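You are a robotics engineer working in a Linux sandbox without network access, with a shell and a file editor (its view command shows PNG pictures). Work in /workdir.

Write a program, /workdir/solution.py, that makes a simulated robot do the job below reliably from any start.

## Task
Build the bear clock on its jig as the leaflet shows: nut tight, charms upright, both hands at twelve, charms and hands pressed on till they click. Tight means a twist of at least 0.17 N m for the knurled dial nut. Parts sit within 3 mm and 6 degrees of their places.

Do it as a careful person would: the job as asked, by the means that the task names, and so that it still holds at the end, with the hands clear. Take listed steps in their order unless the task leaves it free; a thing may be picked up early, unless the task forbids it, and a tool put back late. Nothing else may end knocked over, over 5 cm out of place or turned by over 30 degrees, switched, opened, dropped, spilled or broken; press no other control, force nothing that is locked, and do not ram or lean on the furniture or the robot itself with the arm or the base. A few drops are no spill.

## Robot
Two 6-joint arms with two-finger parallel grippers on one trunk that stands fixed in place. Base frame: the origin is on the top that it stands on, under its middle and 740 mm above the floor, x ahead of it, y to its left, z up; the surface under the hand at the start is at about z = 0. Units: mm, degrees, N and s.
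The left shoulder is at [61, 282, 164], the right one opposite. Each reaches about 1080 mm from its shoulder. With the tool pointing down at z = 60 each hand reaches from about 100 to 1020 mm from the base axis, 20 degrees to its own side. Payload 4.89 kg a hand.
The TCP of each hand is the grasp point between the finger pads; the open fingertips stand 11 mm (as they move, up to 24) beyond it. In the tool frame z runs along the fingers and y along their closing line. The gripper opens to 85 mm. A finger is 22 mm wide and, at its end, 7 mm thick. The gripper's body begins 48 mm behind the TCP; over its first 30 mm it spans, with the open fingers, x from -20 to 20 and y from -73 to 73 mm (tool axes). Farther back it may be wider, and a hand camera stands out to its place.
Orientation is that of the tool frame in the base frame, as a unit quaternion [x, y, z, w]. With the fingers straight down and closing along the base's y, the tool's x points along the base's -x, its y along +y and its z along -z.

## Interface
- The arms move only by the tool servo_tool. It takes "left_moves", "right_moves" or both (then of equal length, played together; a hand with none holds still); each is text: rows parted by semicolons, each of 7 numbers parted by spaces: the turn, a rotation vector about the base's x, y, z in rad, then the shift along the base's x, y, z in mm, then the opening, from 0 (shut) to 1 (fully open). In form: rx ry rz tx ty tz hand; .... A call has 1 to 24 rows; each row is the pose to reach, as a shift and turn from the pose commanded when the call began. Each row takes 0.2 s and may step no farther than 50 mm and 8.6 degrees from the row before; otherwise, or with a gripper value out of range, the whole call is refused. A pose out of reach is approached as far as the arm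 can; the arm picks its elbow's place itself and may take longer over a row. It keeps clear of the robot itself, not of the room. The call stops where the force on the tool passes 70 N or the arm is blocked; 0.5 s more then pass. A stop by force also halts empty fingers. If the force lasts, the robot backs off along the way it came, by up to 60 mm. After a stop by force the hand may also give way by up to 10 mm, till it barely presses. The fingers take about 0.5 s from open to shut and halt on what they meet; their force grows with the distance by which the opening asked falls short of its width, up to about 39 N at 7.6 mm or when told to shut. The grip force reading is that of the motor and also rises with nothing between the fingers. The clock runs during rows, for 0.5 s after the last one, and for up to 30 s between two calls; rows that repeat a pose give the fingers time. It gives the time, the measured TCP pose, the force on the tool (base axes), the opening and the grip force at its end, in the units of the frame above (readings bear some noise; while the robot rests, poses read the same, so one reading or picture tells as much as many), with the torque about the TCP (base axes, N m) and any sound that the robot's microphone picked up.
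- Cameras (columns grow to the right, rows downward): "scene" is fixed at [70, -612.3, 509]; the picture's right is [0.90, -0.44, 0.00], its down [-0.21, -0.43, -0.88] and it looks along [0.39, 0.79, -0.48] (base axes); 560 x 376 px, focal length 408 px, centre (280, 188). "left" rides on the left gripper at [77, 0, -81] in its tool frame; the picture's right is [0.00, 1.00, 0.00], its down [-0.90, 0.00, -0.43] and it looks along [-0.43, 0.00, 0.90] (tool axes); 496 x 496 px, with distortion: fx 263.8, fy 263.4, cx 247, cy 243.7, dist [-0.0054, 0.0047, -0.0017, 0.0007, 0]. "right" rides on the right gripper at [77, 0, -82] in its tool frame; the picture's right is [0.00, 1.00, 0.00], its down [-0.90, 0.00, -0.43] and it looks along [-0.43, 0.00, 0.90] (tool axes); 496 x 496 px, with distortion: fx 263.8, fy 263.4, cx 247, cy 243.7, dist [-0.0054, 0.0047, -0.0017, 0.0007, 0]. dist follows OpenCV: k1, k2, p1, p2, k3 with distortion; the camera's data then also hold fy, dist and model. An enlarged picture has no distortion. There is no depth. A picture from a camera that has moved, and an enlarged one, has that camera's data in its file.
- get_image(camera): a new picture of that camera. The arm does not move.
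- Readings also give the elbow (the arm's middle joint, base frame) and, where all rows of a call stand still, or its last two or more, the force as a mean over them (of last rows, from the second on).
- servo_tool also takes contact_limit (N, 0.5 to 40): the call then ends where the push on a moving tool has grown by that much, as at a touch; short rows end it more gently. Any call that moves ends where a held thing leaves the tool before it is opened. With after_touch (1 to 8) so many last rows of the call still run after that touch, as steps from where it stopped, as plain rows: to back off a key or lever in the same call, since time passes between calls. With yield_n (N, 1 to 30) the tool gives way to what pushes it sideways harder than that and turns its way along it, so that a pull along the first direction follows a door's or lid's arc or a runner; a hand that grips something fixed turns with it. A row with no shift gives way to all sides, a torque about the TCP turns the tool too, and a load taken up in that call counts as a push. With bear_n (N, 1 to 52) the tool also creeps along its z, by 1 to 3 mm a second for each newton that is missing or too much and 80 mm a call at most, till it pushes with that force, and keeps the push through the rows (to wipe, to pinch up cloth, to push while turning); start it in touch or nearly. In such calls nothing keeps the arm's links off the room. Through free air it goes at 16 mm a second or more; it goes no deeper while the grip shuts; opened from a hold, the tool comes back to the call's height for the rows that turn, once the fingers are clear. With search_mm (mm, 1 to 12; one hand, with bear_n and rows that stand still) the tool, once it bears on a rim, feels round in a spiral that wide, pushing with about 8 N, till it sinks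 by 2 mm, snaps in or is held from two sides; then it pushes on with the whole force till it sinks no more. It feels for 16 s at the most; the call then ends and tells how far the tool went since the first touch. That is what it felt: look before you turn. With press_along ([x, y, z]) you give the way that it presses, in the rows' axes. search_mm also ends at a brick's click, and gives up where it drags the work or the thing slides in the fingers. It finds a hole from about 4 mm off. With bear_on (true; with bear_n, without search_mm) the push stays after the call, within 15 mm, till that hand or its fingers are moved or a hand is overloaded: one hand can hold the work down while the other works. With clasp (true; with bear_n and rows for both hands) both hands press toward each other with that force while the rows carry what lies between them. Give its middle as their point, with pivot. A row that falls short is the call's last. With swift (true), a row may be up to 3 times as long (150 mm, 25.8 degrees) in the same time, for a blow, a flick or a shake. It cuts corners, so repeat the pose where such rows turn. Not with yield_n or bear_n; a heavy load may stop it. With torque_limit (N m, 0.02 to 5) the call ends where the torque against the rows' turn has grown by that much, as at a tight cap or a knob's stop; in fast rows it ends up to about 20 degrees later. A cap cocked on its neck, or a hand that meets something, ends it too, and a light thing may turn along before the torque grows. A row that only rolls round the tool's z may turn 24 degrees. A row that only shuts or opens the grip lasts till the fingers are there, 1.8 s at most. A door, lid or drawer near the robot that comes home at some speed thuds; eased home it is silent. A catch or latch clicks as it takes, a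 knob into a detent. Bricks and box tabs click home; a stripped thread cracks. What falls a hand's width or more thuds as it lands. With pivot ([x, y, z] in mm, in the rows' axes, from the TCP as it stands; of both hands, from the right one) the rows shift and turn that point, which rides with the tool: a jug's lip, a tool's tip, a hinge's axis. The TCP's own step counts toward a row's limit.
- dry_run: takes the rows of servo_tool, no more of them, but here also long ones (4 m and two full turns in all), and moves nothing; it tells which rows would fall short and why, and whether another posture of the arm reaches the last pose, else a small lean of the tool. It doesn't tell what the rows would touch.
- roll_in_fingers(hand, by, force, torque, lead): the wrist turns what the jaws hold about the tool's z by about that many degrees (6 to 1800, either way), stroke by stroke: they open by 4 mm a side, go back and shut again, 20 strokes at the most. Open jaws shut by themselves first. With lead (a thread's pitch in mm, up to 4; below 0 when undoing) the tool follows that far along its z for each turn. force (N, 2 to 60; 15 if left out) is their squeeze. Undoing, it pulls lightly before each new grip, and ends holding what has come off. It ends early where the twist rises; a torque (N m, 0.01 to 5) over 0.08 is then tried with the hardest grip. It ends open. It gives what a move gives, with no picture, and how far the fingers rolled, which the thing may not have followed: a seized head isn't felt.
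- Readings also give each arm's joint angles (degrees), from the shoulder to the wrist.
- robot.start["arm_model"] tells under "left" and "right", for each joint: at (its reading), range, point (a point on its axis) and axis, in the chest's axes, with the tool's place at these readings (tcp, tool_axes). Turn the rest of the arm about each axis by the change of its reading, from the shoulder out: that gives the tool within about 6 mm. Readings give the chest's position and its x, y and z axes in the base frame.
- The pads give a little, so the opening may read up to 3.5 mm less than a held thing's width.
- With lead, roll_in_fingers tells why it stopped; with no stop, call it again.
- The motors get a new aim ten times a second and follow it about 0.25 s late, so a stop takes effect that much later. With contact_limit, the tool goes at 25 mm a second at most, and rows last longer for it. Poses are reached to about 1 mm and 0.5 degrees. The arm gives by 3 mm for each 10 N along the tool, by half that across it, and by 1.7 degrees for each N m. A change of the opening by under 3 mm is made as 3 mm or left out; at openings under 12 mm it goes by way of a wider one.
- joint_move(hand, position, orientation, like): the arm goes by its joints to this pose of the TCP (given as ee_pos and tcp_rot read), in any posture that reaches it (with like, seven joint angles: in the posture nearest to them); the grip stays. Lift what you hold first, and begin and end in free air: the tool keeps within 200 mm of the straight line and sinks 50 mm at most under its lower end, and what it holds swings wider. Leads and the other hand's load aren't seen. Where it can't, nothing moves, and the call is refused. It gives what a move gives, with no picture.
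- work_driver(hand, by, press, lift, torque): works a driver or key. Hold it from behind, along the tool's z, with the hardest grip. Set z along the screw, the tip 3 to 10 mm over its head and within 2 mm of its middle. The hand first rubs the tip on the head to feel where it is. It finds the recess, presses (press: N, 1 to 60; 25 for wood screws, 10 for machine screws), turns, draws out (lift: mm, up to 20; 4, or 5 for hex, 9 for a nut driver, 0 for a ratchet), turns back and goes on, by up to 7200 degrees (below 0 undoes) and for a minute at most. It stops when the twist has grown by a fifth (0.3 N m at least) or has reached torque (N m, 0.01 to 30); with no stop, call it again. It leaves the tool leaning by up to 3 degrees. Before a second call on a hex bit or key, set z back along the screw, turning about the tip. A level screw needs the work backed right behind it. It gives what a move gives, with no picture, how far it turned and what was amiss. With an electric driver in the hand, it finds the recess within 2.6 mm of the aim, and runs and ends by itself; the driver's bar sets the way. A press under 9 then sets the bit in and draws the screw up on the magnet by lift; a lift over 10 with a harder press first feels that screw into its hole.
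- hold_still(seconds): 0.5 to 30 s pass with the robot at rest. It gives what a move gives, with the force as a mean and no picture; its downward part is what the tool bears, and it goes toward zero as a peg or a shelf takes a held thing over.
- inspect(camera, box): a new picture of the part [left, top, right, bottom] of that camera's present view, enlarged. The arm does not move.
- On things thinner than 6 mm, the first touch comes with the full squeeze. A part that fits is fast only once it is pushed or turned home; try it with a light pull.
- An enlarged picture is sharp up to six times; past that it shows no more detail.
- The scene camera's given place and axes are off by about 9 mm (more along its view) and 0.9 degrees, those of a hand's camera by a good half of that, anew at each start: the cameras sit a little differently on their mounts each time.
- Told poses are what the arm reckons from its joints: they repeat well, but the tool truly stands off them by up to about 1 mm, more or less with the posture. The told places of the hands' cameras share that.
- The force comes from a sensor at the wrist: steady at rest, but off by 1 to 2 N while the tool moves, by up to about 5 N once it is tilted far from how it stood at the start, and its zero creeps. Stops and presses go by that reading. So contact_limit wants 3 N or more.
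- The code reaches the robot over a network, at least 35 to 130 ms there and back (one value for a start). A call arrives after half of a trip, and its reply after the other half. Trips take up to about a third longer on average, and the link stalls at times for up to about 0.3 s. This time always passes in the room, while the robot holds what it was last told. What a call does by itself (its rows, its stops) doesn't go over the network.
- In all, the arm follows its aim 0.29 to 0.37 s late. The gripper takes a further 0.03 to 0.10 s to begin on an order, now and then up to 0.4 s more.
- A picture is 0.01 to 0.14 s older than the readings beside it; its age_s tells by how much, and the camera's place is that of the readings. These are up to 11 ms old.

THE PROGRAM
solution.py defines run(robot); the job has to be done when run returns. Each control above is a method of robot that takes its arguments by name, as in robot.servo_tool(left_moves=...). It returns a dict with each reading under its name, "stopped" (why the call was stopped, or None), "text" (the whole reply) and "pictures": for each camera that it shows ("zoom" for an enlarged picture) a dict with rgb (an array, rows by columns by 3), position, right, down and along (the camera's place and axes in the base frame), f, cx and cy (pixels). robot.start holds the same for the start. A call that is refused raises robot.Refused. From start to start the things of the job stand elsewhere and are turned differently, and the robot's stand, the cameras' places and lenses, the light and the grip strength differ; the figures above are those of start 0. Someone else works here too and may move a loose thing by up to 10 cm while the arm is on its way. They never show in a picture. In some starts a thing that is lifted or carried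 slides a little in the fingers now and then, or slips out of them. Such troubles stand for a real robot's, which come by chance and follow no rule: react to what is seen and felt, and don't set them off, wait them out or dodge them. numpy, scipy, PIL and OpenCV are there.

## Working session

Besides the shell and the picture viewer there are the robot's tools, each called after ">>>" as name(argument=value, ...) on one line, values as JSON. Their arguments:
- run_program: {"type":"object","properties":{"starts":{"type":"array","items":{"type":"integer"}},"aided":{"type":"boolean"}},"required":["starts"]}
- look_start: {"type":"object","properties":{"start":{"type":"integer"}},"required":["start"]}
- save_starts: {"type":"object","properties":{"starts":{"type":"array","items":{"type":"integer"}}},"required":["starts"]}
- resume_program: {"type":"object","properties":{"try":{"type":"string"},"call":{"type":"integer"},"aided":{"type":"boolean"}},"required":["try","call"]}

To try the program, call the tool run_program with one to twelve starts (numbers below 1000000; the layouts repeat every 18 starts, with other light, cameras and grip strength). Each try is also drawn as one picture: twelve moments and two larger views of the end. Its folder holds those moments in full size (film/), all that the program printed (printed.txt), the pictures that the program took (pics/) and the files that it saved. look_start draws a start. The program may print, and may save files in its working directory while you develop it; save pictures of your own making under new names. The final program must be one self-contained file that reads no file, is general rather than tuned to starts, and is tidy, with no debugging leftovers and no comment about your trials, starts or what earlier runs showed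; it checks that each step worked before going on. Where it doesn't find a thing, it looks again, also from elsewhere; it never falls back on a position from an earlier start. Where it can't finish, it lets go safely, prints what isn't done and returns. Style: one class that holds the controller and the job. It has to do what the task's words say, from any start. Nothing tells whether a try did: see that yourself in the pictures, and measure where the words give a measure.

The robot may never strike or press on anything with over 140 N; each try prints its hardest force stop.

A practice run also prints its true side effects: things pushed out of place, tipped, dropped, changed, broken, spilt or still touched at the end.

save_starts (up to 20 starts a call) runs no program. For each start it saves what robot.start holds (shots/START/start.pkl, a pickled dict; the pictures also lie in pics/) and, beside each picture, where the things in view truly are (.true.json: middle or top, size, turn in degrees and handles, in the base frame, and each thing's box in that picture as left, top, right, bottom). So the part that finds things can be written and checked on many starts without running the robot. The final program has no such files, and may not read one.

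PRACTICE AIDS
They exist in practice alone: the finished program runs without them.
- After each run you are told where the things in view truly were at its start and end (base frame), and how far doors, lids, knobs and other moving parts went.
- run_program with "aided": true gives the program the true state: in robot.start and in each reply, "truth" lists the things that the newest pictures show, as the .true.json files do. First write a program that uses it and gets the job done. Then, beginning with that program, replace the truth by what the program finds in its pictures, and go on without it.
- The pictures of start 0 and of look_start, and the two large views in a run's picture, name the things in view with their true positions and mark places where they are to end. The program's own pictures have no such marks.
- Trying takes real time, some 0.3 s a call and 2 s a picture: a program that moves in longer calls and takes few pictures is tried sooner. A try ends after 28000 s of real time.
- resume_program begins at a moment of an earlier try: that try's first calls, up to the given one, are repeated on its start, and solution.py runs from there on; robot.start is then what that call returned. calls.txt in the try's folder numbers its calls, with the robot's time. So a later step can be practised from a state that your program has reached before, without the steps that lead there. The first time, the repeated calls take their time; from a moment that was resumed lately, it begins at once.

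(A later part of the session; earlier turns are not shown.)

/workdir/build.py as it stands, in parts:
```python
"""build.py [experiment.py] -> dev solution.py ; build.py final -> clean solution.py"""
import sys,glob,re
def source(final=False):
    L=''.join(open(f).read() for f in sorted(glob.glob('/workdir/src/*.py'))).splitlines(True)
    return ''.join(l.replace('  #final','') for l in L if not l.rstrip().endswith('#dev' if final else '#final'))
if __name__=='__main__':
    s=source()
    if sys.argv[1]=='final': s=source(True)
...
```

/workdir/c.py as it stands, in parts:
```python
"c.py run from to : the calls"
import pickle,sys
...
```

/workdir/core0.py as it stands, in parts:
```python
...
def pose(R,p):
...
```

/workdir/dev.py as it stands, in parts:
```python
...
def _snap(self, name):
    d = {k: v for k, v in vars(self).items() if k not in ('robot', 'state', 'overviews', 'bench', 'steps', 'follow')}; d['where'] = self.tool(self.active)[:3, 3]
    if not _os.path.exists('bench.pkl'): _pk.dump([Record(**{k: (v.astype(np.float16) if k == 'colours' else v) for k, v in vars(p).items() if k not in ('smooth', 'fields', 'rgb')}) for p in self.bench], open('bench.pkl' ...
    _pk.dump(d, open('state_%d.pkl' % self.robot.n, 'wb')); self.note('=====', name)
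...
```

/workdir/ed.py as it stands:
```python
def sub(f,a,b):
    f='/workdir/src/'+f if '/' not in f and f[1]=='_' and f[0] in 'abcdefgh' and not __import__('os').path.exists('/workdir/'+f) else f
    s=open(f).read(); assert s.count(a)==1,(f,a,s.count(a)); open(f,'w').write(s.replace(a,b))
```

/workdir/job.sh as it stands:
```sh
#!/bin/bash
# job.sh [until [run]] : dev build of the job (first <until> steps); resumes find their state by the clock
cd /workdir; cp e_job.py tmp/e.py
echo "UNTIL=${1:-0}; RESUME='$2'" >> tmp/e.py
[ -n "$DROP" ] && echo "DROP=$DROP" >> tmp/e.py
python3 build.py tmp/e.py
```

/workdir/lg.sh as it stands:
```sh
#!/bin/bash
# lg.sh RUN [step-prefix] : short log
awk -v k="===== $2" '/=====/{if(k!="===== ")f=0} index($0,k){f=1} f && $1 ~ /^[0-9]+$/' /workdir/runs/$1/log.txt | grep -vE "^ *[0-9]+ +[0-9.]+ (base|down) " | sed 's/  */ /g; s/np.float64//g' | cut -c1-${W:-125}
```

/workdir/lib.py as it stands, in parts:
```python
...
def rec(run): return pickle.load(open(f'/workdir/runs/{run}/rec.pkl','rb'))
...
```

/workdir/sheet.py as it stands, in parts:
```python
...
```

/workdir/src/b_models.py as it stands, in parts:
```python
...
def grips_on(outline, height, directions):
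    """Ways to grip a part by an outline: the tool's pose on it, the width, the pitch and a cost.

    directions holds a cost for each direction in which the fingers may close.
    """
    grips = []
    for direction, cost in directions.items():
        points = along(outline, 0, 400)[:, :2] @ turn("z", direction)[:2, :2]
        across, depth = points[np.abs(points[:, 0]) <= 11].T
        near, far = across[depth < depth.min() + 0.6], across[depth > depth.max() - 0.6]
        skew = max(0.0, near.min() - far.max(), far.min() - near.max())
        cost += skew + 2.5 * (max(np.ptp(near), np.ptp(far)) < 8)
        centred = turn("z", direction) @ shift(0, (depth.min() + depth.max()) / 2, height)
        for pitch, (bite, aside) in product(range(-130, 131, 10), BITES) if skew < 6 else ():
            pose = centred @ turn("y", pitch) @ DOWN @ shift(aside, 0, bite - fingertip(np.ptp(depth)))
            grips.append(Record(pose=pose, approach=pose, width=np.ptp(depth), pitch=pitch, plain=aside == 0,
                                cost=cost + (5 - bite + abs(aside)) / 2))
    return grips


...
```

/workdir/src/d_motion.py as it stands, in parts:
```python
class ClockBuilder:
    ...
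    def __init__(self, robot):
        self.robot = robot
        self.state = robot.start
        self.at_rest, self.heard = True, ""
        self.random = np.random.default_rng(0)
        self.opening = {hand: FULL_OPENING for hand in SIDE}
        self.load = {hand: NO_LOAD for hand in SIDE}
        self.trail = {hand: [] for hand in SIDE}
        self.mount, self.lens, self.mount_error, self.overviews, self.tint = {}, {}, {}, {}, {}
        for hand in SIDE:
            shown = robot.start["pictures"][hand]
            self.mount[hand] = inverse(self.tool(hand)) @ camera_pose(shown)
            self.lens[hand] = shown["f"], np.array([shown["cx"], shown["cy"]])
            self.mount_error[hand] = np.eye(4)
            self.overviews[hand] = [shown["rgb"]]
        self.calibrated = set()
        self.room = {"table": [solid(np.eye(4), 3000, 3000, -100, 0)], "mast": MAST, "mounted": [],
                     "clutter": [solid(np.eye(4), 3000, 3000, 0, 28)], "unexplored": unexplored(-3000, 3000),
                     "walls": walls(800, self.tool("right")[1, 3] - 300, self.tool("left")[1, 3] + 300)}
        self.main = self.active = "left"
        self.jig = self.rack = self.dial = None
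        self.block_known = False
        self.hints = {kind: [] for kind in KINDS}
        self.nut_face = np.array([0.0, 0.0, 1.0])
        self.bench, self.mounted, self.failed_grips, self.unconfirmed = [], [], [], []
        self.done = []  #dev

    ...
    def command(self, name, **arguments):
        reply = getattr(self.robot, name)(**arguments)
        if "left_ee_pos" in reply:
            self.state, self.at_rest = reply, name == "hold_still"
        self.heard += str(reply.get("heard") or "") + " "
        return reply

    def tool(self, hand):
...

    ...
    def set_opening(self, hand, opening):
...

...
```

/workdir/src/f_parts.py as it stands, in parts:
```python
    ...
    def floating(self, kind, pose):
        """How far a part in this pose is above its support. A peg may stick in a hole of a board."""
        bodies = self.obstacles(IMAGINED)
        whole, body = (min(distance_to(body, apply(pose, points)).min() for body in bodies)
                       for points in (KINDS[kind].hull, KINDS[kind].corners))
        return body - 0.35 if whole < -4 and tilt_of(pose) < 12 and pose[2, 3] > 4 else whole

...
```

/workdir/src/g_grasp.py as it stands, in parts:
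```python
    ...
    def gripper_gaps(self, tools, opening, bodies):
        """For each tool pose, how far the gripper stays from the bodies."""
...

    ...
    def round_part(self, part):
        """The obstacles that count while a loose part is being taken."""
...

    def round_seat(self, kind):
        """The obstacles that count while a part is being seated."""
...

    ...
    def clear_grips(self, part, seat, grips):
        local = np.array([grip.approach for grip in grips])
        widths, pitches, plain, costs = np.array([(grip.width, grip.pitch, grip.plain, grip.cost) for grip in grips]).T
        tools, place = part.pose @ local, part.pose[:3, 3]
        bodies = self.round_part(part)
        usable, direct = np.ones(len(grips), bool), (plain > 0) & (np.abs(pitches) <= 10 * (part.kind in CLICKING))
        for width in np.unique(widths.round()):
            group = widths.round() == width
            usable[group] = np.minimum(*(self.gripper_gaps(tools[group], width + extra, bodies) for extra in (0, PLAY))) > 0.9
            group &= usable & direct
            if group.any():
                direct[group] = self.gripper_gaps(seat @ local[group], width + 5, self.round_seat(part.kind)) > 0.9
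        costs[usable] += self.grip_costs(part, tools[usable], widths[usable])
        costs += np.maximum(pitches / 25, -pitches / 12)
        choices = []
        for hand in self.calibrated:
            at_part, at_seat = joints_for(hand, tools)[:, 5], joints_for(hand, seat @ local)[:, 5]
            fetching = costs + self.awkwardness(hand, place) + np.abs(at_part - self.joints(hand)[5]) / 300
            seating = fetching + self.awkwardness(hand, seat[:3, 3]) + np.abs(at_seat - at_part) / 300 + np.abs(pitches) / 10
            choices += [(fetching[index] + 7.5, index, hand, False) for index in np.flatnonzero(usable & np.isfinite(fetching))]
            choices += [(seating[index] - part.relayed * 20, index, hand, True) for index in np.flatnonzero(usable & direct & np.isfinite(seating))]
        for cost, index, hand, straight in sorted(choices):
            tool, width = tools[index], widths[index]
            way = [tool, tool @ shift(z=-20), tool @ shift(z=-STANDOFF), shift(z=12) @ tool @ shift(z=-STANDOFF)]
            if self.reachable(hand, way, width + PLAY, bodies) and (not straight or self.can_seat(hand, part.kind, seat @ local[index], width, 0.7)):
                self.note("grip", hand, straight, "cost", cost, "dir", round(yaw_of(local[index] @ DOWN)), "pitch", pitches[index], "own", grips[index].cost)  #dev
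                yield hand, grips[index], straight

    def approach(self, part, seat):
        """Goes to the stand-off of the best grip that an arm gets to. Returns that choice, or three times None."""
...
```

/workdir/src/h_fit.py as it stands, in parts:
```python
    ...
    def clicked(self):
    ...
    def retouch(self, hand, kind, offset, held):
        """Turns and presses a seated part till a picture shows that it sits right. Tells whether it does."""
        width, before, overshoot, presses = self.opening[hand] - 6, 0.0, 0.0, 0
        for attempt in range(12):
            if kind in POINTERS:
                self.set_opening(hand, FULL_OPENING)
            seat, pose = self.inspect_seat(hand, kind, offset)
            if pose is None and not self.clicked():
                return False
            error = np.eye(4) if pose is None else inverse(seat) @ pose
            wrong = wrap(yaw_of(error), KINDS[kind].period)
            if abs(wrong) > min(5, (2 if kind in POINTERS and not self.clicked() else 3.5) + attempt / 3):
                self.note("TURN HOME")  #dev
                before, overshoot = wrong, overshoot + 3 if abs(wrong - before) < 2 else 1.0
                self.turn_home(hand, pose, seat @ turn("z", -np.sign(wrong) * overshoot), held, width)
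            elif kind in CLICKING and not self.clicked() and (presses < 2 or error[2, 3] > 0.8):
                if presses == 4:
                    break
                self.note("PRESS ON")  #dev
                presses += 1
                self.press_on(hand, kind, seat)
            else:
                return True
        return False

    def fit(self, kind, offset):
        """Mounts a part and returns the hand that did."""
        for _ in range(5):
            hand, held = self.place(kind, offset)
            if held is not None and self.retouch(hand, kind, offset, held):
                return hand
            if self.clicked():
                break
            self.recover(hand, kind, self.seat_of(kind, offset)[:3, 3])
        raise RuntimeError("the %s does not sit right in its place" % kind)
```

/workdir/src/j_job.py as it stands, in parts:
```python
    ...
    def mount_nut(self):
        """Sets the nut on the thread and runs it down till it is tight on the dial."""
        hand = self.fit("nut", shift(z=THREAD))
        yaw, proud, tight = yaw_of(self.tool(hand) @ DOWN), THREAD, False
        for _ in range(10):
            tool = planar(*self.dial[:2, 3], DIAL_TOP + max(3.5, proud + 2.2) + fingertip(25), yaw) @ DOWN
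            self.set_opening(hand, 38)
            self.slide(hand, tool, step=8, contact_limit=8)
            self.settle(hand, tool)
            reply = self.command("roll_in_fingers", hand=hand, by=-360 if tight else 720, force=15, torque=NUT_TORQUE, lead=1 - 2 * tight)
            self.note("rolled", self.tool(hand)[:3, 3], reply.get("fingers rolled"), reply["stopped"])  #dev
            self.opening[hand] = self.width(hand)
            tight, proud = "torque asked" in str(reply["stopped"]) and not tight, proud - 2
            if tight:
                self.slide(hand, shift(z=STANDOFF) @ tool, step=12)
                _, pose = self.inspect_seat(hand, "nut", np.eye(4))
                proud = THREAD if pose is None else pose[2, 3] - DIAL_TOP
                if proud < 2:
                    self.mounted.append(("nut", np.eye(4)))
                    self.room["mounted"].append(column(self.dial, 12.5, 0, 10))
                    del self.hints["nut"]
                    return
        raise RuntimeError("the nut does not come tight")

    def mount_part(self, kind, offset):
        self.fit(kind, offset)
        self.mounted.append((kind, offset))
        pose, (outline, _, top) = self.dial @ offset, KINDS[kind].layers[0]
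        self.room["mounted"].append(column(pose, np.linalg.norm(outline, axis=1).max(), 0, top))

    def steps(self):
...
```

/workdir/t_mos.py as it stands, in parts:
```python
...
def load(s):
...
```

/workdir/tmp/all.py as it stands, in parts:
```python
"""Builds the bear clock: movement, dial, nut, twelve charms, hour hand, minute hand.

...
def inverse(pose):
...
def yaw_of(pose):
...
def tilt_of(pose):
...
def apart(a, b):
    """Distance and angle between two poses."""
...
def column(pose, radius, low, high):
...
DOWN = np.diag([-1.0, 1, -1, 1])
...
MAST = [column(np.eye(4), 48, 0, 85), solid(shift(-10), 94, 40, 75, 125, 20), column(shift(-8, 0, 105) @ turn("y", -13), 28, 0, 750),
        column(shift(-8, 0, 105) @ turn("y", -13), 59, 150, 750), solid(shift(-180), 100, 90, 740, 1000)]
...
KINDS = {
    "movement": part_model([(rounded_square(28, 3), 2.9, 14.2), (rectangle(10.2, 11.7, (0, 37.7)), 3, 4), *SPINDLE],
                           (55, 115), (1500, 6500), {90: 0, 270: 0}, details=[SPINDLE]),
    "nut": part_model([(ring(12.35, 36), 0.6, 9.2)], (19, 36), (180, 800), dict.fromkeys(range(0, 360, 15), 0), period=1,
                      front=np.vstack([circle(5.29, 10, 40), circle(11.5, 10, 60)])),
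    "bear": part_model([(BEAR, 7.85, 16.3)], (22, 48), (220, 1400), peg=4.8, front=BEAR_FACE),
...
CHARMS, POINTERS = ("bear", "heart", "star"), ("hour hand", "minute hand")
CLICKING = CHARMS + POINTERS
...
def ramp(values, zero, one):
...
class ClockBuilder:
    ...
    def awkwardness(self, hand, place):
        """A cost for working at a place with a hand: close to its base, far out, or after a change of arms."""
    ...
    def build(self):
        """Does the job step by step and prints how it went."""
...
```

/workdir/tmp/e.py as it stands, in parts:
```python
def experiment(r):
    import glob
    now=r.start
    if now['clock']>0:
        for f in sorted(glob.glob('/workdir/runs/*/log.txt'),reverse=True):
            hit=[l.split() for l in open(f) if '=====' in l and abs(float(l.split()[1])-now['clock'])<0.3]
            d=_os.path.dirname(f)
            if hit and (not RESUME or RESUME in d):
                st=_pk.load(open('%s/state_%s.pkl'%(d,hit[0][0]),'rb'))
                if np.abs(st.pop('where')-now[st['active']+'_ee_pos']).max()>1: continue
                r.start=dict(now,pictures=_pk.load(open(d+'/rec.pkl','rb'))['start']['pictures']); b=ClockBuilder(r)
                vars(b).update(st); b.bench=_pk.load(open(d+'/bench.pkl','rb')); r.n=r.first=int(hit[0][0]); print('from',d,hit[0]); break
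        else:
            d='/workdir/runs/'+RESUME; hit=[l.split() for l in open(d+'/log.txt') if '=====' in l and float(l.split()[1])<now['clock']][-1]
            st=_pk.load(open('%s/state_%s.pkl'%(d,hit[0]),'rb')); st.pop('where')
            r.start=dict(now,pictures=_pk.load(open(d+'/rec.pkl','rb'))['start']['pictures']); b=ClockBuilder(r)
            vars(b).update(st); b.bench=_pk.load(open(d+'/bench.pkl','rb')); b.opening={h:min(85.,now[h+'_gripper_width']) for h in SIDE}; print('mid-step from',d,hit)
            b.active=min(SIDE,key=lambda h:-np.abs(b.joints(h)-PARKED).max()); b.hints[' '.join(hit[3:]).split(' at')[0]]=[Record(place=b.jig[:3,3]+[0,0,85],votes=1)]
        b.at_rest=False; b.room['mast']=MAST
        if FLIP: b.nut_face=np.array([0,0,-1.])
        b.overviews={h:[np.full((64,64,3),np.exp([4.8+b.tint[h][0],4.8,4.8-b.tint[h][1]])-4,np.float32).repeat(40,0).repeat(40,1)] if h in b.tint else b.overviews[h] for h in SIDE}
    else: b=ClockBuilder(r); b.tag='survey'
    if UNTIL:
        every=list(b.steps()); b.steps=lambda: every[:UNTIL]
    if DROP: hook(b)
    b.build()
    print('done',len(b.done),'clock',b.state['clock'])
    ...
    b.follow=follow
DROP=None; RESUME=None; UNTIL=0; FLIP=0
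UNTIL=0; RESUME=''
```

```bash
cd /workdir && export OMP_NUM_THREADS=1; cat > t_heard.py <<'E'
from lib import *
for d in sorted(glob.glob('runs/'+sys.argv[1]+'*/rec.pkl')):
    R=pickle.load(open(d,'rb')); ev=[(i+1+R['first'],rep['heard']) for i,(n,k,rep) in enumerate(R['calls']) if isinstance(rep,dict) and rep.get('heard')]
    S=[(int(l.split()[0]),l.split('=====')[1].strip()) for l in open(d.replace('rec.pkl','log.txt')) if '=====' in l]+[(9999,'')]
    odd=[]
    for (a,n),(b,_) in zip(S,S[1:]):
        h=[(c,t) for c,t in ev if a<c<=b]
        if [t for _,t in h]!=['snap']*(n.split()[0] not in('movement','dial','nut')): odd.append((n,a,h))
    txt=' '.join(str(h) for _,h in ev)
    print(d.split('/')[1],'net',txt.count('snap')-txt.count('pop'),*odd)
E
(python3 t_heard.py 030_start69; python3 t_heard.py 031_start69; python3 t_heard.py 043) 2>&1 | grep -v "net 14$" | cut -c1-260
```

```text
030_start69 net 13 ('star at 11', 564, [(589, 'snap'), (590, 'pop'), (597, 'snap')]) ('minute hand', 632, [(647, 'thud')])
031_start69 net 13 ('bear at 6', 276, [(320, 'snap'), (321, 'pop'), (328, 'snap')])
043_start116 net 13 ('star at 8', 608, [(644, 'snap'), (645, 'pop')])
043_start124 net 4 ('heart at 1', 354, [(446, 'snap'), (655, 'pop')])
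```

```bash
cd /workdir && python3 - <<'E'
from ed import sub
G='/workdir/src/g_grasp.py'; H='/workdir/src/h_fit.py'; J='/workdir/src/j_job.py'; D='/workdir/src/d_motion.py'
sub(G,'''        bodies = self.round_part(part)
        usable, direct''','''        bodies, cramped = self.round_part(part), np.zeros(len(grips))
        usable, direct''')
sub(G,'''self.round_seat(part.kind)) > 0.9
        costs[usable]''','''self.round_seat(part.kind)) > 0.9
            if group.any() and part.kind in CHARMS:
                cramped[group] = 10 * ramp(self.gripper_gaps(seat @ local[group], width + 6, self.room["mounted"]), 4.5, 0)
        costs[usable]''')
sub(G,'''            seating = fetching + self.awkwardness(hand, seat[:3, 3]) + np.abs(at_seat - at_part) / 300 + np.abs(pitches) / 10
''','''            seating = fetching + cramped + self.awkwardness(hand, seat[:3, 3]) + np.abs(at_seat - at_part) / 300 + np.abs(pitches) / 10
''')
sub(D,'''        self.at_rest, self.heard = True, ""
''','''        self.at_rest, self.heard, self.clicks = True, "", 0
''')
sub(D,'''        self.heard += str(reply.get("heard") or "") + " "
''','''        sounds = str(reply.get("heard") or "")
        self.heard += sounds + " "
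        self.clicks += sounds.count("snap") - sounds.count("pop")
''')
sub(J,'''                    self.mounted.append(("nut", np.eye(4)))
                    self.room["mounted"].append(column(self.dial, 12.5, 0, 10))
''','''                    self.note_mounted([("nut", np.eye(4))])
''')
sub(J,'''    def mount_part(self, kind, offset):
        self.fit(kind, offset)
        self.mounted.append((kind, offset))
        pose, (outline, _, top) = self.dial @ offset, KINDS[kind].layers[0]
        self.room["mounted"].append(column(pose, np.linalg.norm(outline, axis=1).max(), 0, top))
''','''    def note_mounted(self, parts):
        self.mounted, self.room["mounted"] = parts, []
        for kind, offset in parts:
            outline, _, top = KINDS[kind].layers[0]
            self.room["mounted"].append(column(self.dial @ offset, np.linalg.norm(outline, axis=1).max(), 0, top))

    def secure(self):
        """While a click is owing, as after a finger has popped a neighbour, goes over the charms again, the nearest first."""
        parts, place = self.mounted, self.tool(self.active)
        due = sum(kind in CLICKING for kind, _ in parts)
        for kind, offset in sorted(parts[:-1], key=lambda part: apart(self.dial @ part[1], place)[0]):
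            if self.clicks < due and kind in CHARMS:
                self.note("SECURE", kind, self.clicks, due)  #dev
                self.note_mounted([part for part in parts if part[1] is not offset])
                seat, self.heard = self.dial @ offset, ""
                hand, grip, straight = self.approach(Record(kind=kind, pose=seat, pictures=[], relayed=True), seat)
                if straight:
                    self.set_opening(hand, grip.width + 6)
                    if not self.retouch(hand, kind, offset, inverse(grip.pose)):
                        raise RuntimeError("a %s has come loose" % kind)
                self.note_mounted(parts)
        self.clicks = due

    def mount_part(self, kind, offset):
        self.fit(kind, offset)
        self.note_mounted(self.mounted + [(kind, offset)])
        self.secure()
''')
sub(H,'''        """Mounts a part and returns the hand that did."""''','''        """Mounts a part and returns the hand that did."""''')
E
grep -n "def ramp" -A4 src/*.py
```

```text
src/c_vision.py:53:def ramp(values, zero, one):
src/c_vision.py-54-    return np.clip((values - zero) / (one - zero), 0, 1)
src/c_vision.py-55-
src/c_vision.py-56-
src/c_vision.py-57-def sample(image, pixels, outside=0):
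```

```bash
cd /workdir && cp -r src tmp/src_043b && python3 - <<'E'
from ed import sub
sub('/workdir/e_job.py',"        b.at_rest=False; b.room['mast']=MAST\n","        b.at_rest=False; b.room['mast']=MAST\n        if 'clicks' not in st: b.clicks=sum(k in CLICKING for k,_ in b.mounted)\n        exec(SETUP)\n")
sub('/workdir/e_job.py',"DROP=None;","SETUP=''; DROP=None;")
sub('/workdir/job.sh','python3 build.py','[ -n "$SETUP" ] && echo "SETUP=\'\'\'$SETUP\'\'\'" >> tmp/e.py\npython3 build.py')
E
SETUP="b.clicks=0" ./job.sh 15 043_start116
```

```text
2155 lines
```

>>> resume_program(try="runs/043_start116", call=665)

```text
start 116: the program ran to its end; ended at 1560 s after 292 calls; force stops 0; side effects: none; picture: runs/044_start116/film.png
truly, at the start (base frame, mm): clock movement middle [450.0, 169.0, 27.0], turned -87.0 degrees; bear dial middle [277.0, 615.0, 46.0], turned -83.0 degrees; knurled dial nut middle [476.0, 82.0, 5.0], turned -106.0 degrees; pegged bear middle [170.0, 197.0, 9.0], turned -14.0 degrees; pegged bear middle [113.0, 176.0, 9.0], turned 142.0 degrees; pegged bear middle [97.0, 103.0, 9.0], turned 42.0 degrees; pegged bear middle [153.0, -24.0, 9.0], turned -13.0 degrees; pegged heart middle [302.0, 237.0, 8.0], turned 37.0 degrees; pegged heart middle [435.0, 329.0, 9.0], turned 2.0 degrees; pegged heart middle [421.0, 78.0, 9.0], turned -19.0 degrees; pegged star middle [540.0, 139.0, 9.0], turned 94.0 degrees; pegged star middle [537.0, 33.0, 9.0], turned 122.0 degrees; pegged star middle [500.0, 312.0, 9.0], turned -151.0 degrees; pegged star middle [359.0, 217.0, 9.0], turned 47.0 degrees; hour hand middle [451.0, 23.0, 5.0], turned -79.0 degrees; minute hand middle [392.0, -71.0, 6.0], turned -66.0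 degrees
truly, at the end (base frame, mm): bear dial middle [309.0, 360.0, 67.0], turned -88.0 degrees; knurled dial nut middle [305.0, 360.0, 76.0], turned 143.0 degrees; pegged bear middle [393.0, 363.0, 73.0], turned -88.0 degrees; pegged bear middle [309.0, 274.0, 73.0], turned -87.0 degrees; pegged bear middle [221.0, 358.0, 73.0], turned -88.0 degrees; pegged bear middle [304.0, 446.0, 73.0], turned -88.0 degrees; pegged heart middle [264.0, 285.0, 73.0], turned -88.0 degrees; pegged heart middle [380.0, 319.0, 73.0], turned -89.0 degrees; pegged heart middle [346.0, 436.0, 73.0], turned -87.0 degrees; pegged heart middle [229.0, 401.0, 73.0], turned -84.0 degrees; pegged star middle [261.0, 435.0, 73.0], turned -17.0 degrees; pegged star middle [379.0, 407.0, 73.0], turned -16.0 degrees; pegged star middle [231.0, 316.0, 73.0], turned 56.0 degrees; pegged star middle [352.0, 287.0, 73.0], turned -88.0 degrees; hour hand middle [451.0, 23.0, 5.0], turned -79.0 degrees; minute hand middle [392.0, -71.0, 6.0], turned -66.0 degrees
from /workdir/runs/043_start116 ['665', '1162.3', '=====', 'star', 'at', '11']
The clock is built.
done 15 clock 1560.2
cpu 25 s
```

```bash
cd /workdir && W=90 ./lg.sh 044_start116 | grep -vE "standoff|shut|held|examined" | awk '{ $2=""; print }' | sed 's/tilt 0.0//' | paste -sd'|' | sed 's/| [0-9]* SECURE/\nSECURE/g; s/|[0-9]*  SECURE/\nSECURE/g' | cut -c1-330
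```

```text
665  ===== star at 11|671  grip right True cost 3.56 dir 36 pitch 0.0 own 0.9|690  pushed 22 [ 0.53 -0.25 -1.05] ['snap'] False|695  seated star 0.8 (0.1 -0.2 0.2 yaw 1.0 )
SECURE bear 1 12|695  grip right True cost -8.87 dir 0 pitch 0.0 own 0.9|702  seated bear 0.78 (0.0 -0.3 0.5 yaw 0.6 )|702  PRESS ON|705  pushed 38 [0.5 0.13 0.77] [] False|710  seated bear 0.8 (0.0 -0.2 0.5 yaw 0.5 )|710  PRESS ON|714  pushed 38 [-0.48 0.37 0.72] [] False|719  seated bear 0.8 (0.0 -0.1 0.6 yaw 0.5 )
SECURE heart 1 12|719  grip left True cost -5.88 dir 54 pitch 0.0 own 0.9|728  seated heart 0.91 (0.1 0.1 0.2 yaw 1.4 )|728  PRESS ON|731  pushed 38 [0.7 0.48 0.77] [] True|736  seated heart 0.89 (0.1 0.0 0.1 yaw 1.3 )|736  PRESS ON|739  pushed 38 [0.37 0.11 0.87] [] True|744  seated heart 0.88 (0.0 0.1 0.1 yaw 1.2 )
SECURE heart 1 12|744  grip left True cost -9.0 dir 0 pitch 0.0 own 0.9|751  seated heart 0.93 (0.0 0.1 -0.1 yaw -0.6 )|751  PRESS ON|754  pushed 38 [0.64 0.24 0.37] [] True|759  seated heart 0.94 (0.0 0.1 0.0 yaw -0.7 )|759  PRESS ON|762  pushed 38 [0.29 0.43 1.06] [] True|767  seated heart 0.9 (0.0 0.1 0.1 yaw -0.8 )
SECURE bear 1 12|767  grip left True cost -6.41 dir 90 pitch 0.0 own 0.9|774  seated bear 0.85 (-0.0 0.0 0.4 yaw -0.1 )|774  PRESS ON|777  pushed 38 [ 0.86 -0.32 0.97] [] True|782  seated bear 0.83 (0.0 0.0 0.4 yaw -0.2 )|782  PRESS ON|785  pushed 38 [0.27 0.16 0.65] [] True|790  seated bear 0.79 (0.0 0.0 0.4 yaw -0.1 )
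SECURE star 1 12|790  grip left True cost -8.06 dir 108 pitch 0.0 own 1.75|797  seated star 0.8 (-0.1 -0.1 0.3 yaw 0.4 )|797  PRESS ON|800  pushed 38 [0.32 0.07 1.26] [] True|805  seated star 0.83 (-0.1 -0.1 0.3 yaw 0.4 )|805  PRESS ON|808  pushed 38 [ 0.88 -0.26 1.42] [] True|813  seated star 0.85 (-0.1 -0.1 0.4 yaw 0.3 )
SECURE star 1 12|813  grip right True cost -2.87 dir 144 pitch 0.0 own 0.9|822  seated star 0.8 (0.1 0.2 0.6 yaw -0.6 )|822  PRESS ON|825  pushed 38 [-0.03 0.15 1.03] [] False|830  seated star 0.76 (0.1 0.1 0.5 yaw -0.7 )|830  PRESS ON|833  pushed 38 [-0.18 0.48 0.91] [] False|838  seated star 0.72 (0.1 0.1 0.4 yaw -0.6 )
SECURE bear 1 12|838  grip right True cost -8.1 dir 90 pitch 0.0 own 1.75|845  seated bear 0.66 (0.0 -0.0 0.4 yaw 0.9 )|845  PRESS ON|849  pushed 38 [0.4 1.39 0.7 ] [] False|854  seated bear 0.71 (0.0 0.0 0.4 yaw 0.9 )|854  PRESS ON|857  pushed 38 [0.29 1.58 0.55] [] False|862  seated bear 0.75 (0.0 0.1 0.4 yaw 0.9 )
SECURE heart 1 12|862  grip right True cost -8.99 dir 132 pitch 0.0 own 0.9|869  seated heart 0.85 (0.3 0.4 1.9 yaw 3.3 )|869  PRESS ON|875  pushed 38 [-0.46 0.43 1.12] ['snap'] False|880  seated heart 0.8 (0.2 0.2 0.7 yaw 3.7 )
SECURE heart 2 12|880  grip right True cost -8.01 dir 54 pitch 0.0 own 1.75|887  seated heart 0.82 (0.1 -0.1 -0.2 yaw 0.0 )|887  PRESS ON|890  pushed 38 [0.25 0.88 0.96] [] True|895  seated heart 0.74 (-0.0 0.1 0.7 yaw 0.4 )|895  PRESS ON|898  pushed 38 [0.92 2.17 0.22] [] False|903  seated heart 0.89 (-0.0 0.1 0.8 yaw 0.4 )
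SECURE bear 2 12|903  grip right True cost -8.9 dir 0 pitch 0.0 own 0.9|910  seated bear 0.81 (0.0 0.0 0.5 yaw -0.2 )|910  PRESS ON|916  pushed 38 [0.33 0.33 1.02] [] False|921  seated bear 0.75 (0.0 -0.0 0.4 yaw -0.1 )|921  PRESS ON|924  pushed 38 [-0.02 0.16 0.81] [] False|929  seated bear 0.8 (0.1 0.0 0.7 yaw 0.0 )
SECURE star 2 12|929  grip right True cost -9.09 dir 0 pitch 0.0 own 0.9|936  seated star 0.78 (-0.0 0.0 0.3 yaw 0.7 )|936  PRESS ON|940  pushed 38 [0.84 0.42 0.65] [] False|945  seated star 0.84 (-0.1 -0.0 0.3 yaw 0.8 )|945  PRESS ON|950  pushed 38 [-0.11 -0.13 0.68] [] False|955  seated star 0.84 (-0.1 0.0 0.3 yaw 0.7 )
```

```bash
cd /workdir && cat runs/03[01]_start*/log.txt runs/043_start*/log.txt | awk '/=====/{first=1} /seated (bear|heart|star)/ && first && $6!="False"{first=0; y=$10; if(y<0)y=-y; b=int(y*2)/2; if(b>5)b=5; h[b]++} END{for(i=0;i<=5;i+=0.5) printf "%s:%d ", i, h[i]; print ""}'; cat runs/03[01]_start*/log.txt runs/043_start*/log.txt | grep -B1 -A8 "TURN HOME" | grep -E "seated (bear|heart|star)|TURN" | awk '/TURN/{printf "> "} /seated/{printf "%s(z%s y%s) ", substr($4,1,1),$8,$10}' | cut -c1-1500
```

```text
0:174 0.5:128 1:48 1.5:24 2:5 2.5:7 3:1 3.5:5 4:1 4.5:0 5:4 
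h(z0.3 y-3.8) > h(z0.3 y-3.6) > h(z0.3 y-3.7) > h(z2.1 y2.3) h(z0.4 y2.4) b(z1.3 y38.1) > b(z1.6 y39.7) > b(z1.6 y39.2) > b(z1.6 y39.2) > b(z1.5 y39.4) > b(z1.4 y40.4) > b(z1.6 y39.1) > b(z1.6 y39.2) > b(z1.6 y38.7) > h(z1.3 y-6.4) > h(z1.3 y-0.9) h(z-0.0 y-0.7) > h(z0.2 y4.2) > h(z0.4 y3.9) > h(z0.4 y1.1) > > > > > h(z0.3 y-3.5) > h(z0.3 y-3.4) h(z0.2 y3.5) > h(z0.2 y3.4) h(z0.4 y3.5) > h(z0.3 y3.4) > > > > > > > > > > > > > > > > > h(z2.6 y5.8) > h(z1.9 y0.1) h(z0.6 y-0.3) b(z1.7 y22.2) > b(z1.8 y27.0) > b(z1.8 y27.3) > b(z2.0 y32.1) > b(z1.9 y34.7) > b(z1.8 y38.8) > b(z1.6 y46.3) > b(z y) h(z-0.0 y3.7) > h(z0.1 y3.7) 
```

```bash
cd /workdir && grep -n "yaw 22.2" runs/043_start115/log.txt | cut -c1-60; awk '$1>=425 && $1<=560' runs/043_start115/log.txt | grep -vE " (base|down) " | sed 's/  */ /g; s/np.float64//' | cut -c1-105 | head -60
```

```text
64: 244  573.4 seated bear 0.87 (-0.1 0.2 1.7 yaw 22.2 tilt 
 427 867.0 held 0.0 0.0 [ 0. -0. 0.] [ 0. 0. -0.]
 438 883.9 examined bear [403.03 269.78 11.27] 2 0.81 ('(401.5 270.3 0.9 yaw -89.9 tilt 0.0)', (0.9))
 438 883.9 grip left True cost -15.77 dir 90 pitch 0.0 own 0.9
 446 902.0 standoff 0.0 (401.5 270.3 0.0 yaw -89.9 tilt 0.0) [ 0. 0. -0.]
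 446 902.0 RECOVER bear [401.51 270.35 0. ] None
 461 930.4 examined bear [179.49 344.91 25.21] 2 0.8 ('(178.3 350.2 7.2 yaw -83.9 tilt 0.0)', (-0.3))
 461 930.4 grip right False cost 8.75 dir -90 pitch 0.0 own 0.9
 466 938.9 standoff 0.83 (177.9 351.8 7.5 yaw -83.9 tilt 0.0) [-0.34 1.61 0. ]
 469 943.7 shut 32.5 32.07
 472 946.5 held 0.86 0.87 [ 0.96 -0.88 -1.11] [-0.03 1.02 -0.14]
 483 963.9 examined bear [461.92 229.81 10.01] 2 0.76 ('(459.6 230.8 -0.2 yaw -90.0 tilt 0.0)', (-0.2))
 483 963.9 grip left True cost -15.73 dir 90 pitch 0.0 own 0.9
 491 982.6 standoff 0.82 (460.0 230.5 0.0 yaw -89.9 tilt 0.0) [ 0.37 -0.34 0. ]
 494 987.4 shut 32.5 32.07
 498 995.1 held 0.83 0.84 [ 0.08 1.01 -0.5 ] [-0.08 -1.41 -0.14]
 505 1006.1 pushed 22 [ 0.06 0.66 -1.09] ['snap'] True
 510 1010.2 seated bear 0.82 (0.2 -0.0 0.2 yaw 0.4 tilt 0.0)
 510 1010.2 ===== bear at 9
 516 1020.3 examined bear [417.74 337.31 11.14] 2 0.85 ('(417.2 339.3 1.4 yaw -88.3 tilt 0.0)', (1.4))
 516 1020.3 grip left True cost 2.12 dir 90 pitch 0.0 own 1.75
 521 1027.7 standoff 0.82 (417.5 339.3 0.0 yaw -88.2 tilt 0.0) [0.28 0.02 0. ]
 524 1032.9 shut 32.5 32.07
 528 1039.7 held 0.87 0.87 [-0.29 1.21 -0.86] [-0. -0. 0.36]
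 533 1048.6 pushed 22 [ 0.6 0.04 -2. ] ['snap'] False
 538 1052.9 seated bear 0.87 (0.1 -0.1 0.3 yaw 0.2 tilt 0.0)
 538 1052.9 ===== heart at 1
 544 1064.2 examined heart [112.81 523.11 12. ] 2 0.79 ('(116.3 522.1 0.1 yaw 63.5 tilt 0.0)', (0.1))
 544 1064.2 grip left False cost 17.47 dir -42 pitch 50.0 own 0.9
 549 1073.1 standoff 0.6 (116.1 522.4 -0.0 yaw 63.3 tilt 0.0) [-0.14 0.28 -0. ]
 552 1077.9 shut 25.5 25.96
 555 1080.6 held 0.77 0.78 [0.94 1.19 1.21] [ 0.04 -0.66 0.17]
```

```bash
cd /workdir && awk '$1>=205 && $1<=430' runs/043_start115/log.txt | grep -vE " (base|down) " | sed 's/  */ /g; s/np.float64//; s/ tilt 0.0//' | cut -c1-100 | head -70
```

```text
 210 522.5 rolled [255.3 709.9 97.3] 316.0 the twist at the wrist rose to the torque asked for
 215 530.1 seated nut 0.69 (-0.1 -0.1 -0.3 yaw 0.6)
 215 530.1 ===== bear at 12
 221 538.3 examined bear [ 81.56 669.31 11.52] 2 0.81 ('(82.2 668.9 0.6 yaw -34.9)', (0.6))
 221 538.3 grip left True cost 9.37 dir -150 pitch 0.0 own 8.33
 226 544.5 standoff 0.82 (81.3 668.5 0.0 yaw -34.6) [-0.87 -0.39 0. ]
 229 549.9 shut 30.7 32.36
 233 556.2 held 0.81 0.82 [-1.54 1.65 -0.6 ] [-0.39 -0.12 -7.81]
 238 565.4 pushed 22 [-0.45 0.43 -1.83] [] True
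 239 568.9 pushed 32 [-0.35 0.53 -1.93] [] True
 244 573.4 seated bear 0.87 (-0.1 0.2 1.7 yaw 22.2)
 244 573.4 TURN HOME
 251 581.7 seated bear 0.84 (-0.3 0.3 1.8 yaw 27.0)
 251 581.7 TURN HOME
 255 588.3 shut 30.7 25.2
 260 592.7 seated bear 0.82 (-0.3 0.3 1.8 yaw 27.3)
 260 592.7 TURN HOME
 264 599.2 shut 30.4 25.2
 269 603.6 seated bear 0.78 (-0.2 0.1 2.0 yaw 32.1)
 269 603.6 TURN HOME
 273 610.2 shut 30.4 25.2
 278 614.5 seated bear 0.83 (-0.4 0.3 1.9 yaw 34.7)
 278 614.5 TURN HOME
 285 622.1 seated bear 0.83 (-0.3 0.3 1.8 yaw 38.8)
 285 622.1 TURN HOME
 289 628.7 shut 30.4 25.2
 294 633.2 seated bear 0.83 (-0.3 0.2 1.6 yaw 46.3)
 294 633.2 TURN HOME
 301 640.9 seated bear 0.4 False
 301 640.9 RECOVER bear [340.52 711.1 63.8 ] None
 313 659.4 examined bear [340.92 713.74 83.3 ] 2 0.83 ('(340.8 712.5 66.4 yaw -35.3)', (-3.0))
 313 659.4 grip left True cost 2.08 dir 90 pitch 0.0 own 1.75
 318 667.6 standoff 0.68 (339.5 711.3 69.4 yaw -35.1) [-1.33 -1.24 -0. ]
 321 672.8 shut 32.5 32.07
 325 678.1 held 0.84 0.84 [-0.88 0.92 3.81] [ 0. -0. -0.84]
 332 689.3 pushed 22 [ 0.85 0.06 -3.41] ['snap'] False
 337 694.4 seated bear 0.9 (0.1 -0.1 0.3 yaw -0.2)
 337 694.4 ===== bear at 3
 346 715.7 examined bear [178.66 460.31 25.02] 2 0.72 ('(177.8 462.2 7.2 yaw -85.4)', (-0.3))
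 346 715.7 grip right False cost 21.27 dir 66 pitch 40.0 own 8.05
 349 725.7 DRY right hand would fall short: row 1 (row 1: the arm would meet the robot's body; short
 349 725.7 grip right False cost 21.29 dir 72 pitch 40.0 own 8.05
 349 725.7 grip right False cost 21.45 dir -102 pitch -20.0 own 8.35
 353 735.5 DRY right hand would fall short: row 1 (row 1: the arm would meet the robot's body; short
 353 735.5 grip right False cost 22.06 dir 60 pitch 50.0 own 8.05
 353 735.5 grip right False cost 22.09 dir 66 pitch 50.0 own 8.05
 353 735.5 grip right False cost 22.11 dir 72 pitch 50.0 own 8.05
 353 735.5 grip right False cost 22.38 dir -108 pitch -30.0 own 8.05
 353 735.5 grip right False cost 22.69 dir -102 pitch -30.0 own 8.35
 353 735.5 grip right False cost 22.79 dir 48 pitch 60.0 own 8.05
 357 745.6 DRY right hand would fall short: row 1 (row 1: the arm would meet the robot's body; short
 357 745.6 grip right False cost 22.83 dir 54 pitch 60.0 own 8.05
 357 745.6 grip left False cost 22.84 dir 90 pitch 40.0 own 5.55
 365 762.8 standoff 0.84 (178.6 463.8 7.5 yaw -85.0) [ 0.76 1.52 -0. ]
 368 767.5 shut 32.5 32.07
 371 770.4 held 0.84 0.84 [0.18 1.04 0.13] [ 0. -0. 0.75]
 383 793.2 examined bear [399.54 291.16 10.83] 2 0.86 ('(399.1 291.3 0.4 yaw 119.4)', (0.4))
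 383 793.2 grip left True cost -18.55 dir -90 pitch 0.0 own 0.9
 388 800.0 standoff 0.86 (398.5 292.4 -0.0 yaw 119.6) [-0.65 1.07 -0. ]
 391 804.5 shut 32.5 32.07
 395 812.3 held 0.86 0.86 [-0.63 0.62 0.21] [-0. -0. 0.58]
 402 823.5 pushed 22 [ 0.05 -0.2 -1.99] ['snap'] True
 407 827.6 seated bear 0.84 (-0.0 -0.1 0.2 yaw 0.6)
 407 827.6 ===== bear at 6
 416 851.9 examined bear [180.11 402.56 25.05] 2 0.78 ('(178.8 406.0 7.6 yaw -97.0)', (0.1))
 416 851.9 grip right False cost 10.73 dir -90 pitch -10.0 own 1.75
 421 859.7 standoff 0.9 (178.0 407.9 7.5 yaw -96.9) [-0.83 1.94 0. ]
 424 864.3 shut 32.5 32.07
 427 867.0 held 0.0 0.0 [ 0. -0. 0.] [ 0. 0. -0.]
```

```bash
cd /workdir && export OMP_NUM_THREADS=1; python3 - <<'E'
from lib import *
for kind in KINDS:
    seen={}
    for g in KINDS[kind].grips:
        if g.pitch==0 and g.plain: seen.setdefault(round(yaw_of(g.pose@DOWN)),round(float(g.cost),1))
    print(kind,{k:v for k,v in sorted(seen.items()) if 0<=k<180})
E
cat runs/03[01]_start*/log.txt runs/043_start*/log.txt | awk '/=====/{k=$4} /grip (left|right) True/{o=int($NF); h[k" "o]++} END{for(i in h) print i":"h[i]}' | sort | paste -sd' '
```

```text
movement {90: 0.0}
nut {0: 2.5, 15: 2.5, 30: 2.5, 45: 2.5, 60: 2.5, 75: 2.5, 90: 2.5, 105: 2.5, 120: 2.5, 135: 2.5, 150: 2.5, 165: 2.5}
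bear {0: 0.0, 24: 7.5, 30: 6.6, 36: 5.0, 42: 3.3, 48: 2.5, 54: 2.5, 60: 2.5, 66: 2.5, 72: 2.5, 78: 2.8, 84: 4.7, 90: 0.0, 96: 4.7, 102: 2.8, 108: 2.5, 114: 2.5, 120: 2.5, 126: 2.5, 132: 2.5, 138: 3.3, 144: 5.0, 150: 6.6, 156: 7.5}
heart {0: 0.0, 6: 5.2, 12: 3.4, 18: 2.5, 24: 2.5, 30: 2.5, 36: 2.5, 42: 0.0, 48: 0.0, 54: 0.0, 60: 2.5, 66: 2.5, 72: 2.5, 78: 2.5, 84: 2.5, 90: 2.5, 96: 2.5, 102: 2.5, 108: 2.5, 114: 2.5, 120: 2.5, 126: 0.0, 132: 0.0, 138: 0.0, 144: 2.5, 150: 2.5, 156: 2.5, 162: 2.5, 168: 3.4, 174: 5.2}
star {0: 0.0, 6: 7.0, 12: 4.1, 18: 2.5, 24: 4.0, 30: 6.8, 36: 0.0, 42: 7.0, 48: 4.1, 54: 2.5, 60: 4.0, 66: 6.8, 72: 0.0, 78: 7.0, 84: 4.1, 90: 2.5, 96: 4.0, 102: 6.8, 108: 0.0, 114: 7.0, 120: 4.1, 126: 2.5, 132: 4.0, 138: 6.8, 144: 0.0, 150: 7.0, 156: 4.1, 162: 2.5, 168: 4.0, 174: 6.8}
hour hand {66: 6.5, 78: 4.5, 90: 2.5, 102: 4.5, 114: 6.5}
minute hand {66: 6.5, 78: 4.5, 90: 2.5, 102: 4.5, 114: 6.5}
bear 0:114 bear 1:24 bear 3:1 bear 4:5 bear 5:2 bear 8:1 dial 0:5 dial 2:1 heart 0:78 heart 1:50 heart 3:8 heart 4:7 hour 3:32 minute 3:31 movement 0:37 nut 3:36 star 0:108 star 1:23 star 3:2 star 4:1
```

```bash
cd /workdir && python3 - <<'E'
from ed import sub
sub('/workdir/src/b_models.py','plain=aside == 0,','plain=aside == 0 and skew < 2,')
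sub('/workdir/src/f_parts.py','''        return body - 0.35 if whole < -4 and tilt_of(pose) < 12 and pose[2, 3] > 4 else whole''','''        return min(whole, body - 0.35, key=abs) if tilt_of(pose) < 12 and pose[2, 3] > 4 else whole''')
sub('/workdir/src/h_fit.py','''            if abs(wrong) > min(5,''','''            if abs(wrong) > 10 and attempt > 0 and kind in CHARMS and not self.clicked():
                break
            if abs(wrong) > min(5,''')
E
sed -n '/def retouch/,/return False$/p' src/h_fit.py | head -5; ./job.sh 9 043_start124
```

```text
    def retouch(self, hand, kind, offset, held):
        """Turns and presses a seated part till a picture shows that it sits right. Tells whether it does."""
        width, before, overshoot, presses = self.opening[hand] - 6, 0.0, 0.0, 0
        for attempt in range(12):
            if kind in POINTERS:
2156 lines
```

>>> resume_program(try="runs/043_start124", call=354)

```text
start 124: the program ran to its end; ended at 834 s after 114 calls; force stops 0; side effects: none; picture: runs/045_start124/film.png
truly, at the start (base frame, mm): clock movement middle [434.0, 63.0, 27.0], turned 160.0 degrees; bear dial middle [405.0, 558.0, 65.0], turned -84.0 degrees; knurled dial nut middle [568.0, 72.0, 5.0], turned -51.0 degrees; pegged bear middle [230.0, 69.0, 16.0], turned -90.0 degrees; pegged bear middle [230.0, 13.0, 16.0], turned -85.0 degrees; pegged bear middle [230.0, -43.0, 16.0], turned -97.0 degrees; pegged bear middle [347.0, -206.0, 9.0], turned 75.0 degrees; pegged heart middle [242.0, -192.0, 9.0], turned 158.0 degrees; pegged heart middle [336.0, 129.0, 9.0], turned -171.0 degrees; pegged heart middle [496.0, 180.0, 9.0], turned -116.0 degrees; pegged heart middle [266.0, 135.0, 9.0],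 turned -150.0 degrees; pegged star middle [470.0, -186.0, 9.0], turned 36.0 degrees; pegged star middle [524.0, 301.0, 9.0], turned -86.0 degrees; pegged star middle [511.0, 31.0, 9.0], turned -112.0 degrees; pegged star middle [185.0, 132.0, 9.0], turned -102.0 degrees; hour hand middle [580.0, 9.0, 5.0], turned -64.0 degrees
truly, at the end (base frame, mm): bear dial middle [308.0, 260.0, 67.0], turned -89.0 degrees; knurled dial nut middle [305.0, 260.0, 76.0], turned -167.0 degrees; pegged bear middle [308.0, 174.0, 73.0], turned -90.0 degrees; pegged bear middle [221.0, 258.0, 73.0], turned -89.0 degrees; pegged bear middle [305.0, 346.0, 73.0], turned -89.0 degrees; pegged bear middle [392.0, 262.0, 73.0], turned -88.0 degrees; pegged heart middle [242.0, -192.0, 9.0], turned 158.0 degrees; pegged heart middle [263.0, 185.0, 73.0], turned -86.0 degrees; pegged heart middle [496.0, 180.0, 9.0], turned -116.0 degrees; pegged heart middle [380.0, 219.0, 73.0], turned -87.0 degrees; pegged star middle [470.0, -186.0, 9.0], turned 36.0 degrees; pegged star middle [524.0, 301.0, 9.0], turned -86.0 degrees; pegged star middle [511.0, 31.0, 9.0], turned -112.0 degrees; pegged star middle [185.0, 132.0, 9.0], turned -102.0 degrees; hour hand middle [580.0, 9.0, 5.0], turned -64.0 degrees; minute hand middle [473.0, -113.0, 6.0], turned -45.0 degrees
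from /workdir/runs/043_start124 ['354', '670.3', '=====', 'heart', 'at', '1']
The clock is built.
done 9 clock 834.1
cpu 8 s
```

```bash
cd /workdir && W=100 ./lg.sh 045_start124 | grep -vE "standoff|examined" | sed 's/ tilt 0.0//'
```

```text
 354 670.5 ===== heart at 1
 360 678.6 grip left False cost 10.06 dir 54 pitch 30.0 own 0.0
 368 690.9 shut 26.0 26.79
 371 693.5 held 0.8 0.83 [0.09 0.24 0.17] [ 0.07 1.17 -2.28]
 372 697.2 set down [ 580. -119.81 0. ] short 0 lean 28.81 drop 0.0
 382 712.4 grip left True cost -18.61 dir 126 pitch 0.0 own 0.9
 390 722.5 shut 25.5 26.79
 394 728.2 held 0.88 0.88 [-1.67 1.95 1.22] [0. 0. 4.14]
 401 739.0 pushed 22 [2.54 1.6 1.57] [] True
 402 743.1 pushed 32 [ 1.94 1.5 -2.13] [] True
 407 747.0 seated heart 0.81 (0.1 0.2 1.5 yaw 1.7)
 407 747.0 PRESS ON
 410 754.2 pushed 38 [0.32 0.33 1.38] ['snap'] True
 415 757.9 seated heart 0.82 (-0.0 -0.0 0.3 yaw 1.9)
 415 757.9 ===== heart at 4
 421 765.7 grip left False cost 10.14 dir 54 pitch 30.0 own 0.0
 429 778.3 shut 26.5 26.79
 432 780.9 held 0.5 0.59 [-3.6 -0.22 5.34] [ 0.01 -3.3 0.14]
 433 784.2 set down [ 580. -139.81 0. ] short 0 lean 33.3 drop 0.0
 443 797.8 grip left True cost -17.77 dir 54 pitch 0.0 own 1.75
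 451 808.5 shut 26.0 26.79
 455 814.4 held 0.78 0.8 [0.92 1.19 0.57] [ 0.04 2.39 -0.78]
 462 825.6 pushed 22 [ 0.31 0.09 -0.68] ['snap'] True
 467 829.5 seated heart 0.84 (0.0 0.1 0.5 yaw 3.3)
```

```bash
cd /workdir && SETUP="b.hints=st['hints']; b.forget('heart',np.array([266,135,10.])); b.forget('heart',np.array([336,128,10.])); b.opening['left']=0; b.active='left'; r.n=r.first=442
def once(kind,offset,b=b):
    del b.bring
    held,seated=b.hold_over('left',kind,offset,inverse(b.tool('left'))@shift(z=31.5)@b.dial@offset)
    return 'left',held,seated
b.bring=once" ./job.sh 9 043_start124; python3 c.py 043_start124 440 443 | cut -c1-110
```

```text
2162 lines
440 servo_tool l 2  793.5 [579.2, -141.4, 33.3] [0.2, -0.1, 1.0] 26.0  
441 servo_tool l 4  795.0 [578.1, -140.6, 84.3] [0.9, -0.6, -0.6] 26.0  
442 servo_tool l 12  798.1 [383.1, 216.3, 127.3] [0.2, -0.3, -0.1] 26.0  
443 hold_still r 1 {'seconds': 0.5} 799.2 [-73.8, -253.8, 637.4] [-0.4, 0.8, -0.1] 61.9  
```

>>> resume_program(try="runs/043_start124", call=442)

```text
start 124: the program ran to its end; ended at 798 s after 0 calls; force stops 0; side effects: clock heart is still touched; picture: runs/046_start124/film.png
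truly, at the start (base frame, mm): clock movement middle [434.0, 63.0, 27.0], turned 160.0 degrees; bear dial middle [405.0, 558.0, 65.0], turned -84.0 degrees; knurled dial nut middle [568.0, 72.0, 5.0], turned -51.0 degrees; pegged bear middle [230.0, 69.0, 16.0], turned -90.0 degrees; pegged bear middle [230.0, 13.0, 16.0], turned -85.0 degrees; pegged bear middle [230.0, -43.0, 16.0], turned -97.0 degrees; pegged bear middle [347.0, -206.0, 9.0], turned 75.0 degrees; pegged heart middle [242.0, -192.0, 9.0], turned 158.0 degrees; pegged heart middle [336.0, 129.0, 9.0], turned -171.0 degrees; pegged heart middle [496.0, 180.0, 9.0], turned -116.0 degrees; pegged heart middle [266.0, 135.0, 9.0], turned -150.0 degrees; pegged star middle [470.0, -186.0, 9.0], turned 36.0 degrees; pegged star middle [524.0, 301.0, 9.0], turned -86.0 degrees; pegged star middle [511.0, 31.0, 9.0], turned -112.0 degrees; pegged star middle [185.0, 132.0, 9.0], turned -102.0 degrees; hour hand middle [580.0, 9.0, 5.0], turned -64.0 degrees
truly, at the end (base frame, mm): clock movement middle [316.0, 260.0, 73.0], turned -91.0 degrees; bear dial middle [308.0, 260.0, 67.0], turned -89.0 degrees; knurled dial nut middle [305.0, 260.0, 76.0], turned -167.0 degrees; pegged bear middle [308.0, 174.0, 73.0], turned -90.0 degrees; pegged bear middle [220.0, 258.0, 73.0], turned -89.0 degrees; pegged bear middle [305.0, 346.0, 73.0], turned -89.0 degrees; pegged bear middle [392.0, 262.0, 73.0], turned -88.0 degrees; pegged heart middle [242.0, -192.0, 9.0], turned 158.0 degrees; pegged heart middle [380.0, 218.0, 103.0], turned -89.0 degrees; pegged heart middle [496.0, 180.0, 9.0], turned -116.0 degrees; pegged heart middle [378.0, 217.0, 77.0], turned -79.0 degrees; pegged star middle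 [470.0, -186.0, 9.0], turned 36.0 degrees; pegged star middle [524.0, 301.0, 9.0], turned -86.0 degrees; pegged star middle [511.0, 31.0, 9.0], turned -112.0 degrees; pegged star middle [185.0, 132.0, 9.0], turned -102.0 degrees; hour hand middle [580.0, 9.0, 5.0], turned -64.0 degrees
mid-step from /workdir/runs/043_start124 ['354', '670.3', '=====', 'heart', 'at', '1']
Traceback (most recent call last):
  File "solution.py", line 2107, in run
    try: experiment(r)
         ~~~~~~~~~~^^^
  File "solution.py", line 2140, in experiment
    b.build()
    ~~~~~~~^^
  File "solution.py", line 2056, in build
    self.snap(steps[0][0]); self.tag = steps[0][0]  #dev
    ~~~~~~~~~^^^^^^^^^^^^^
  File "solution.py", line 2097, in _snap
    _pk.dump(d, open('state_%d.pkl' % self.robot.n, 'wb')); self.note('=====', name)
    ~~~~~~~~^^^^^^^^^^^^^^^^^^^^^^^^^^^^^^^^^^^^^^^^^^^^^^
_pickle.PicklingError: Can't pickle <function once at 0x7f92995bd6c0>: import of module '<run_path>' failed

cpu 0 s
```

```bash
cd /workdir && sed -i "s/'steps', 'follow')/'steps', 'follow', 'bring')/" dev.py && python3 build.py tmp/e.py
```

```text
2162 lines
```

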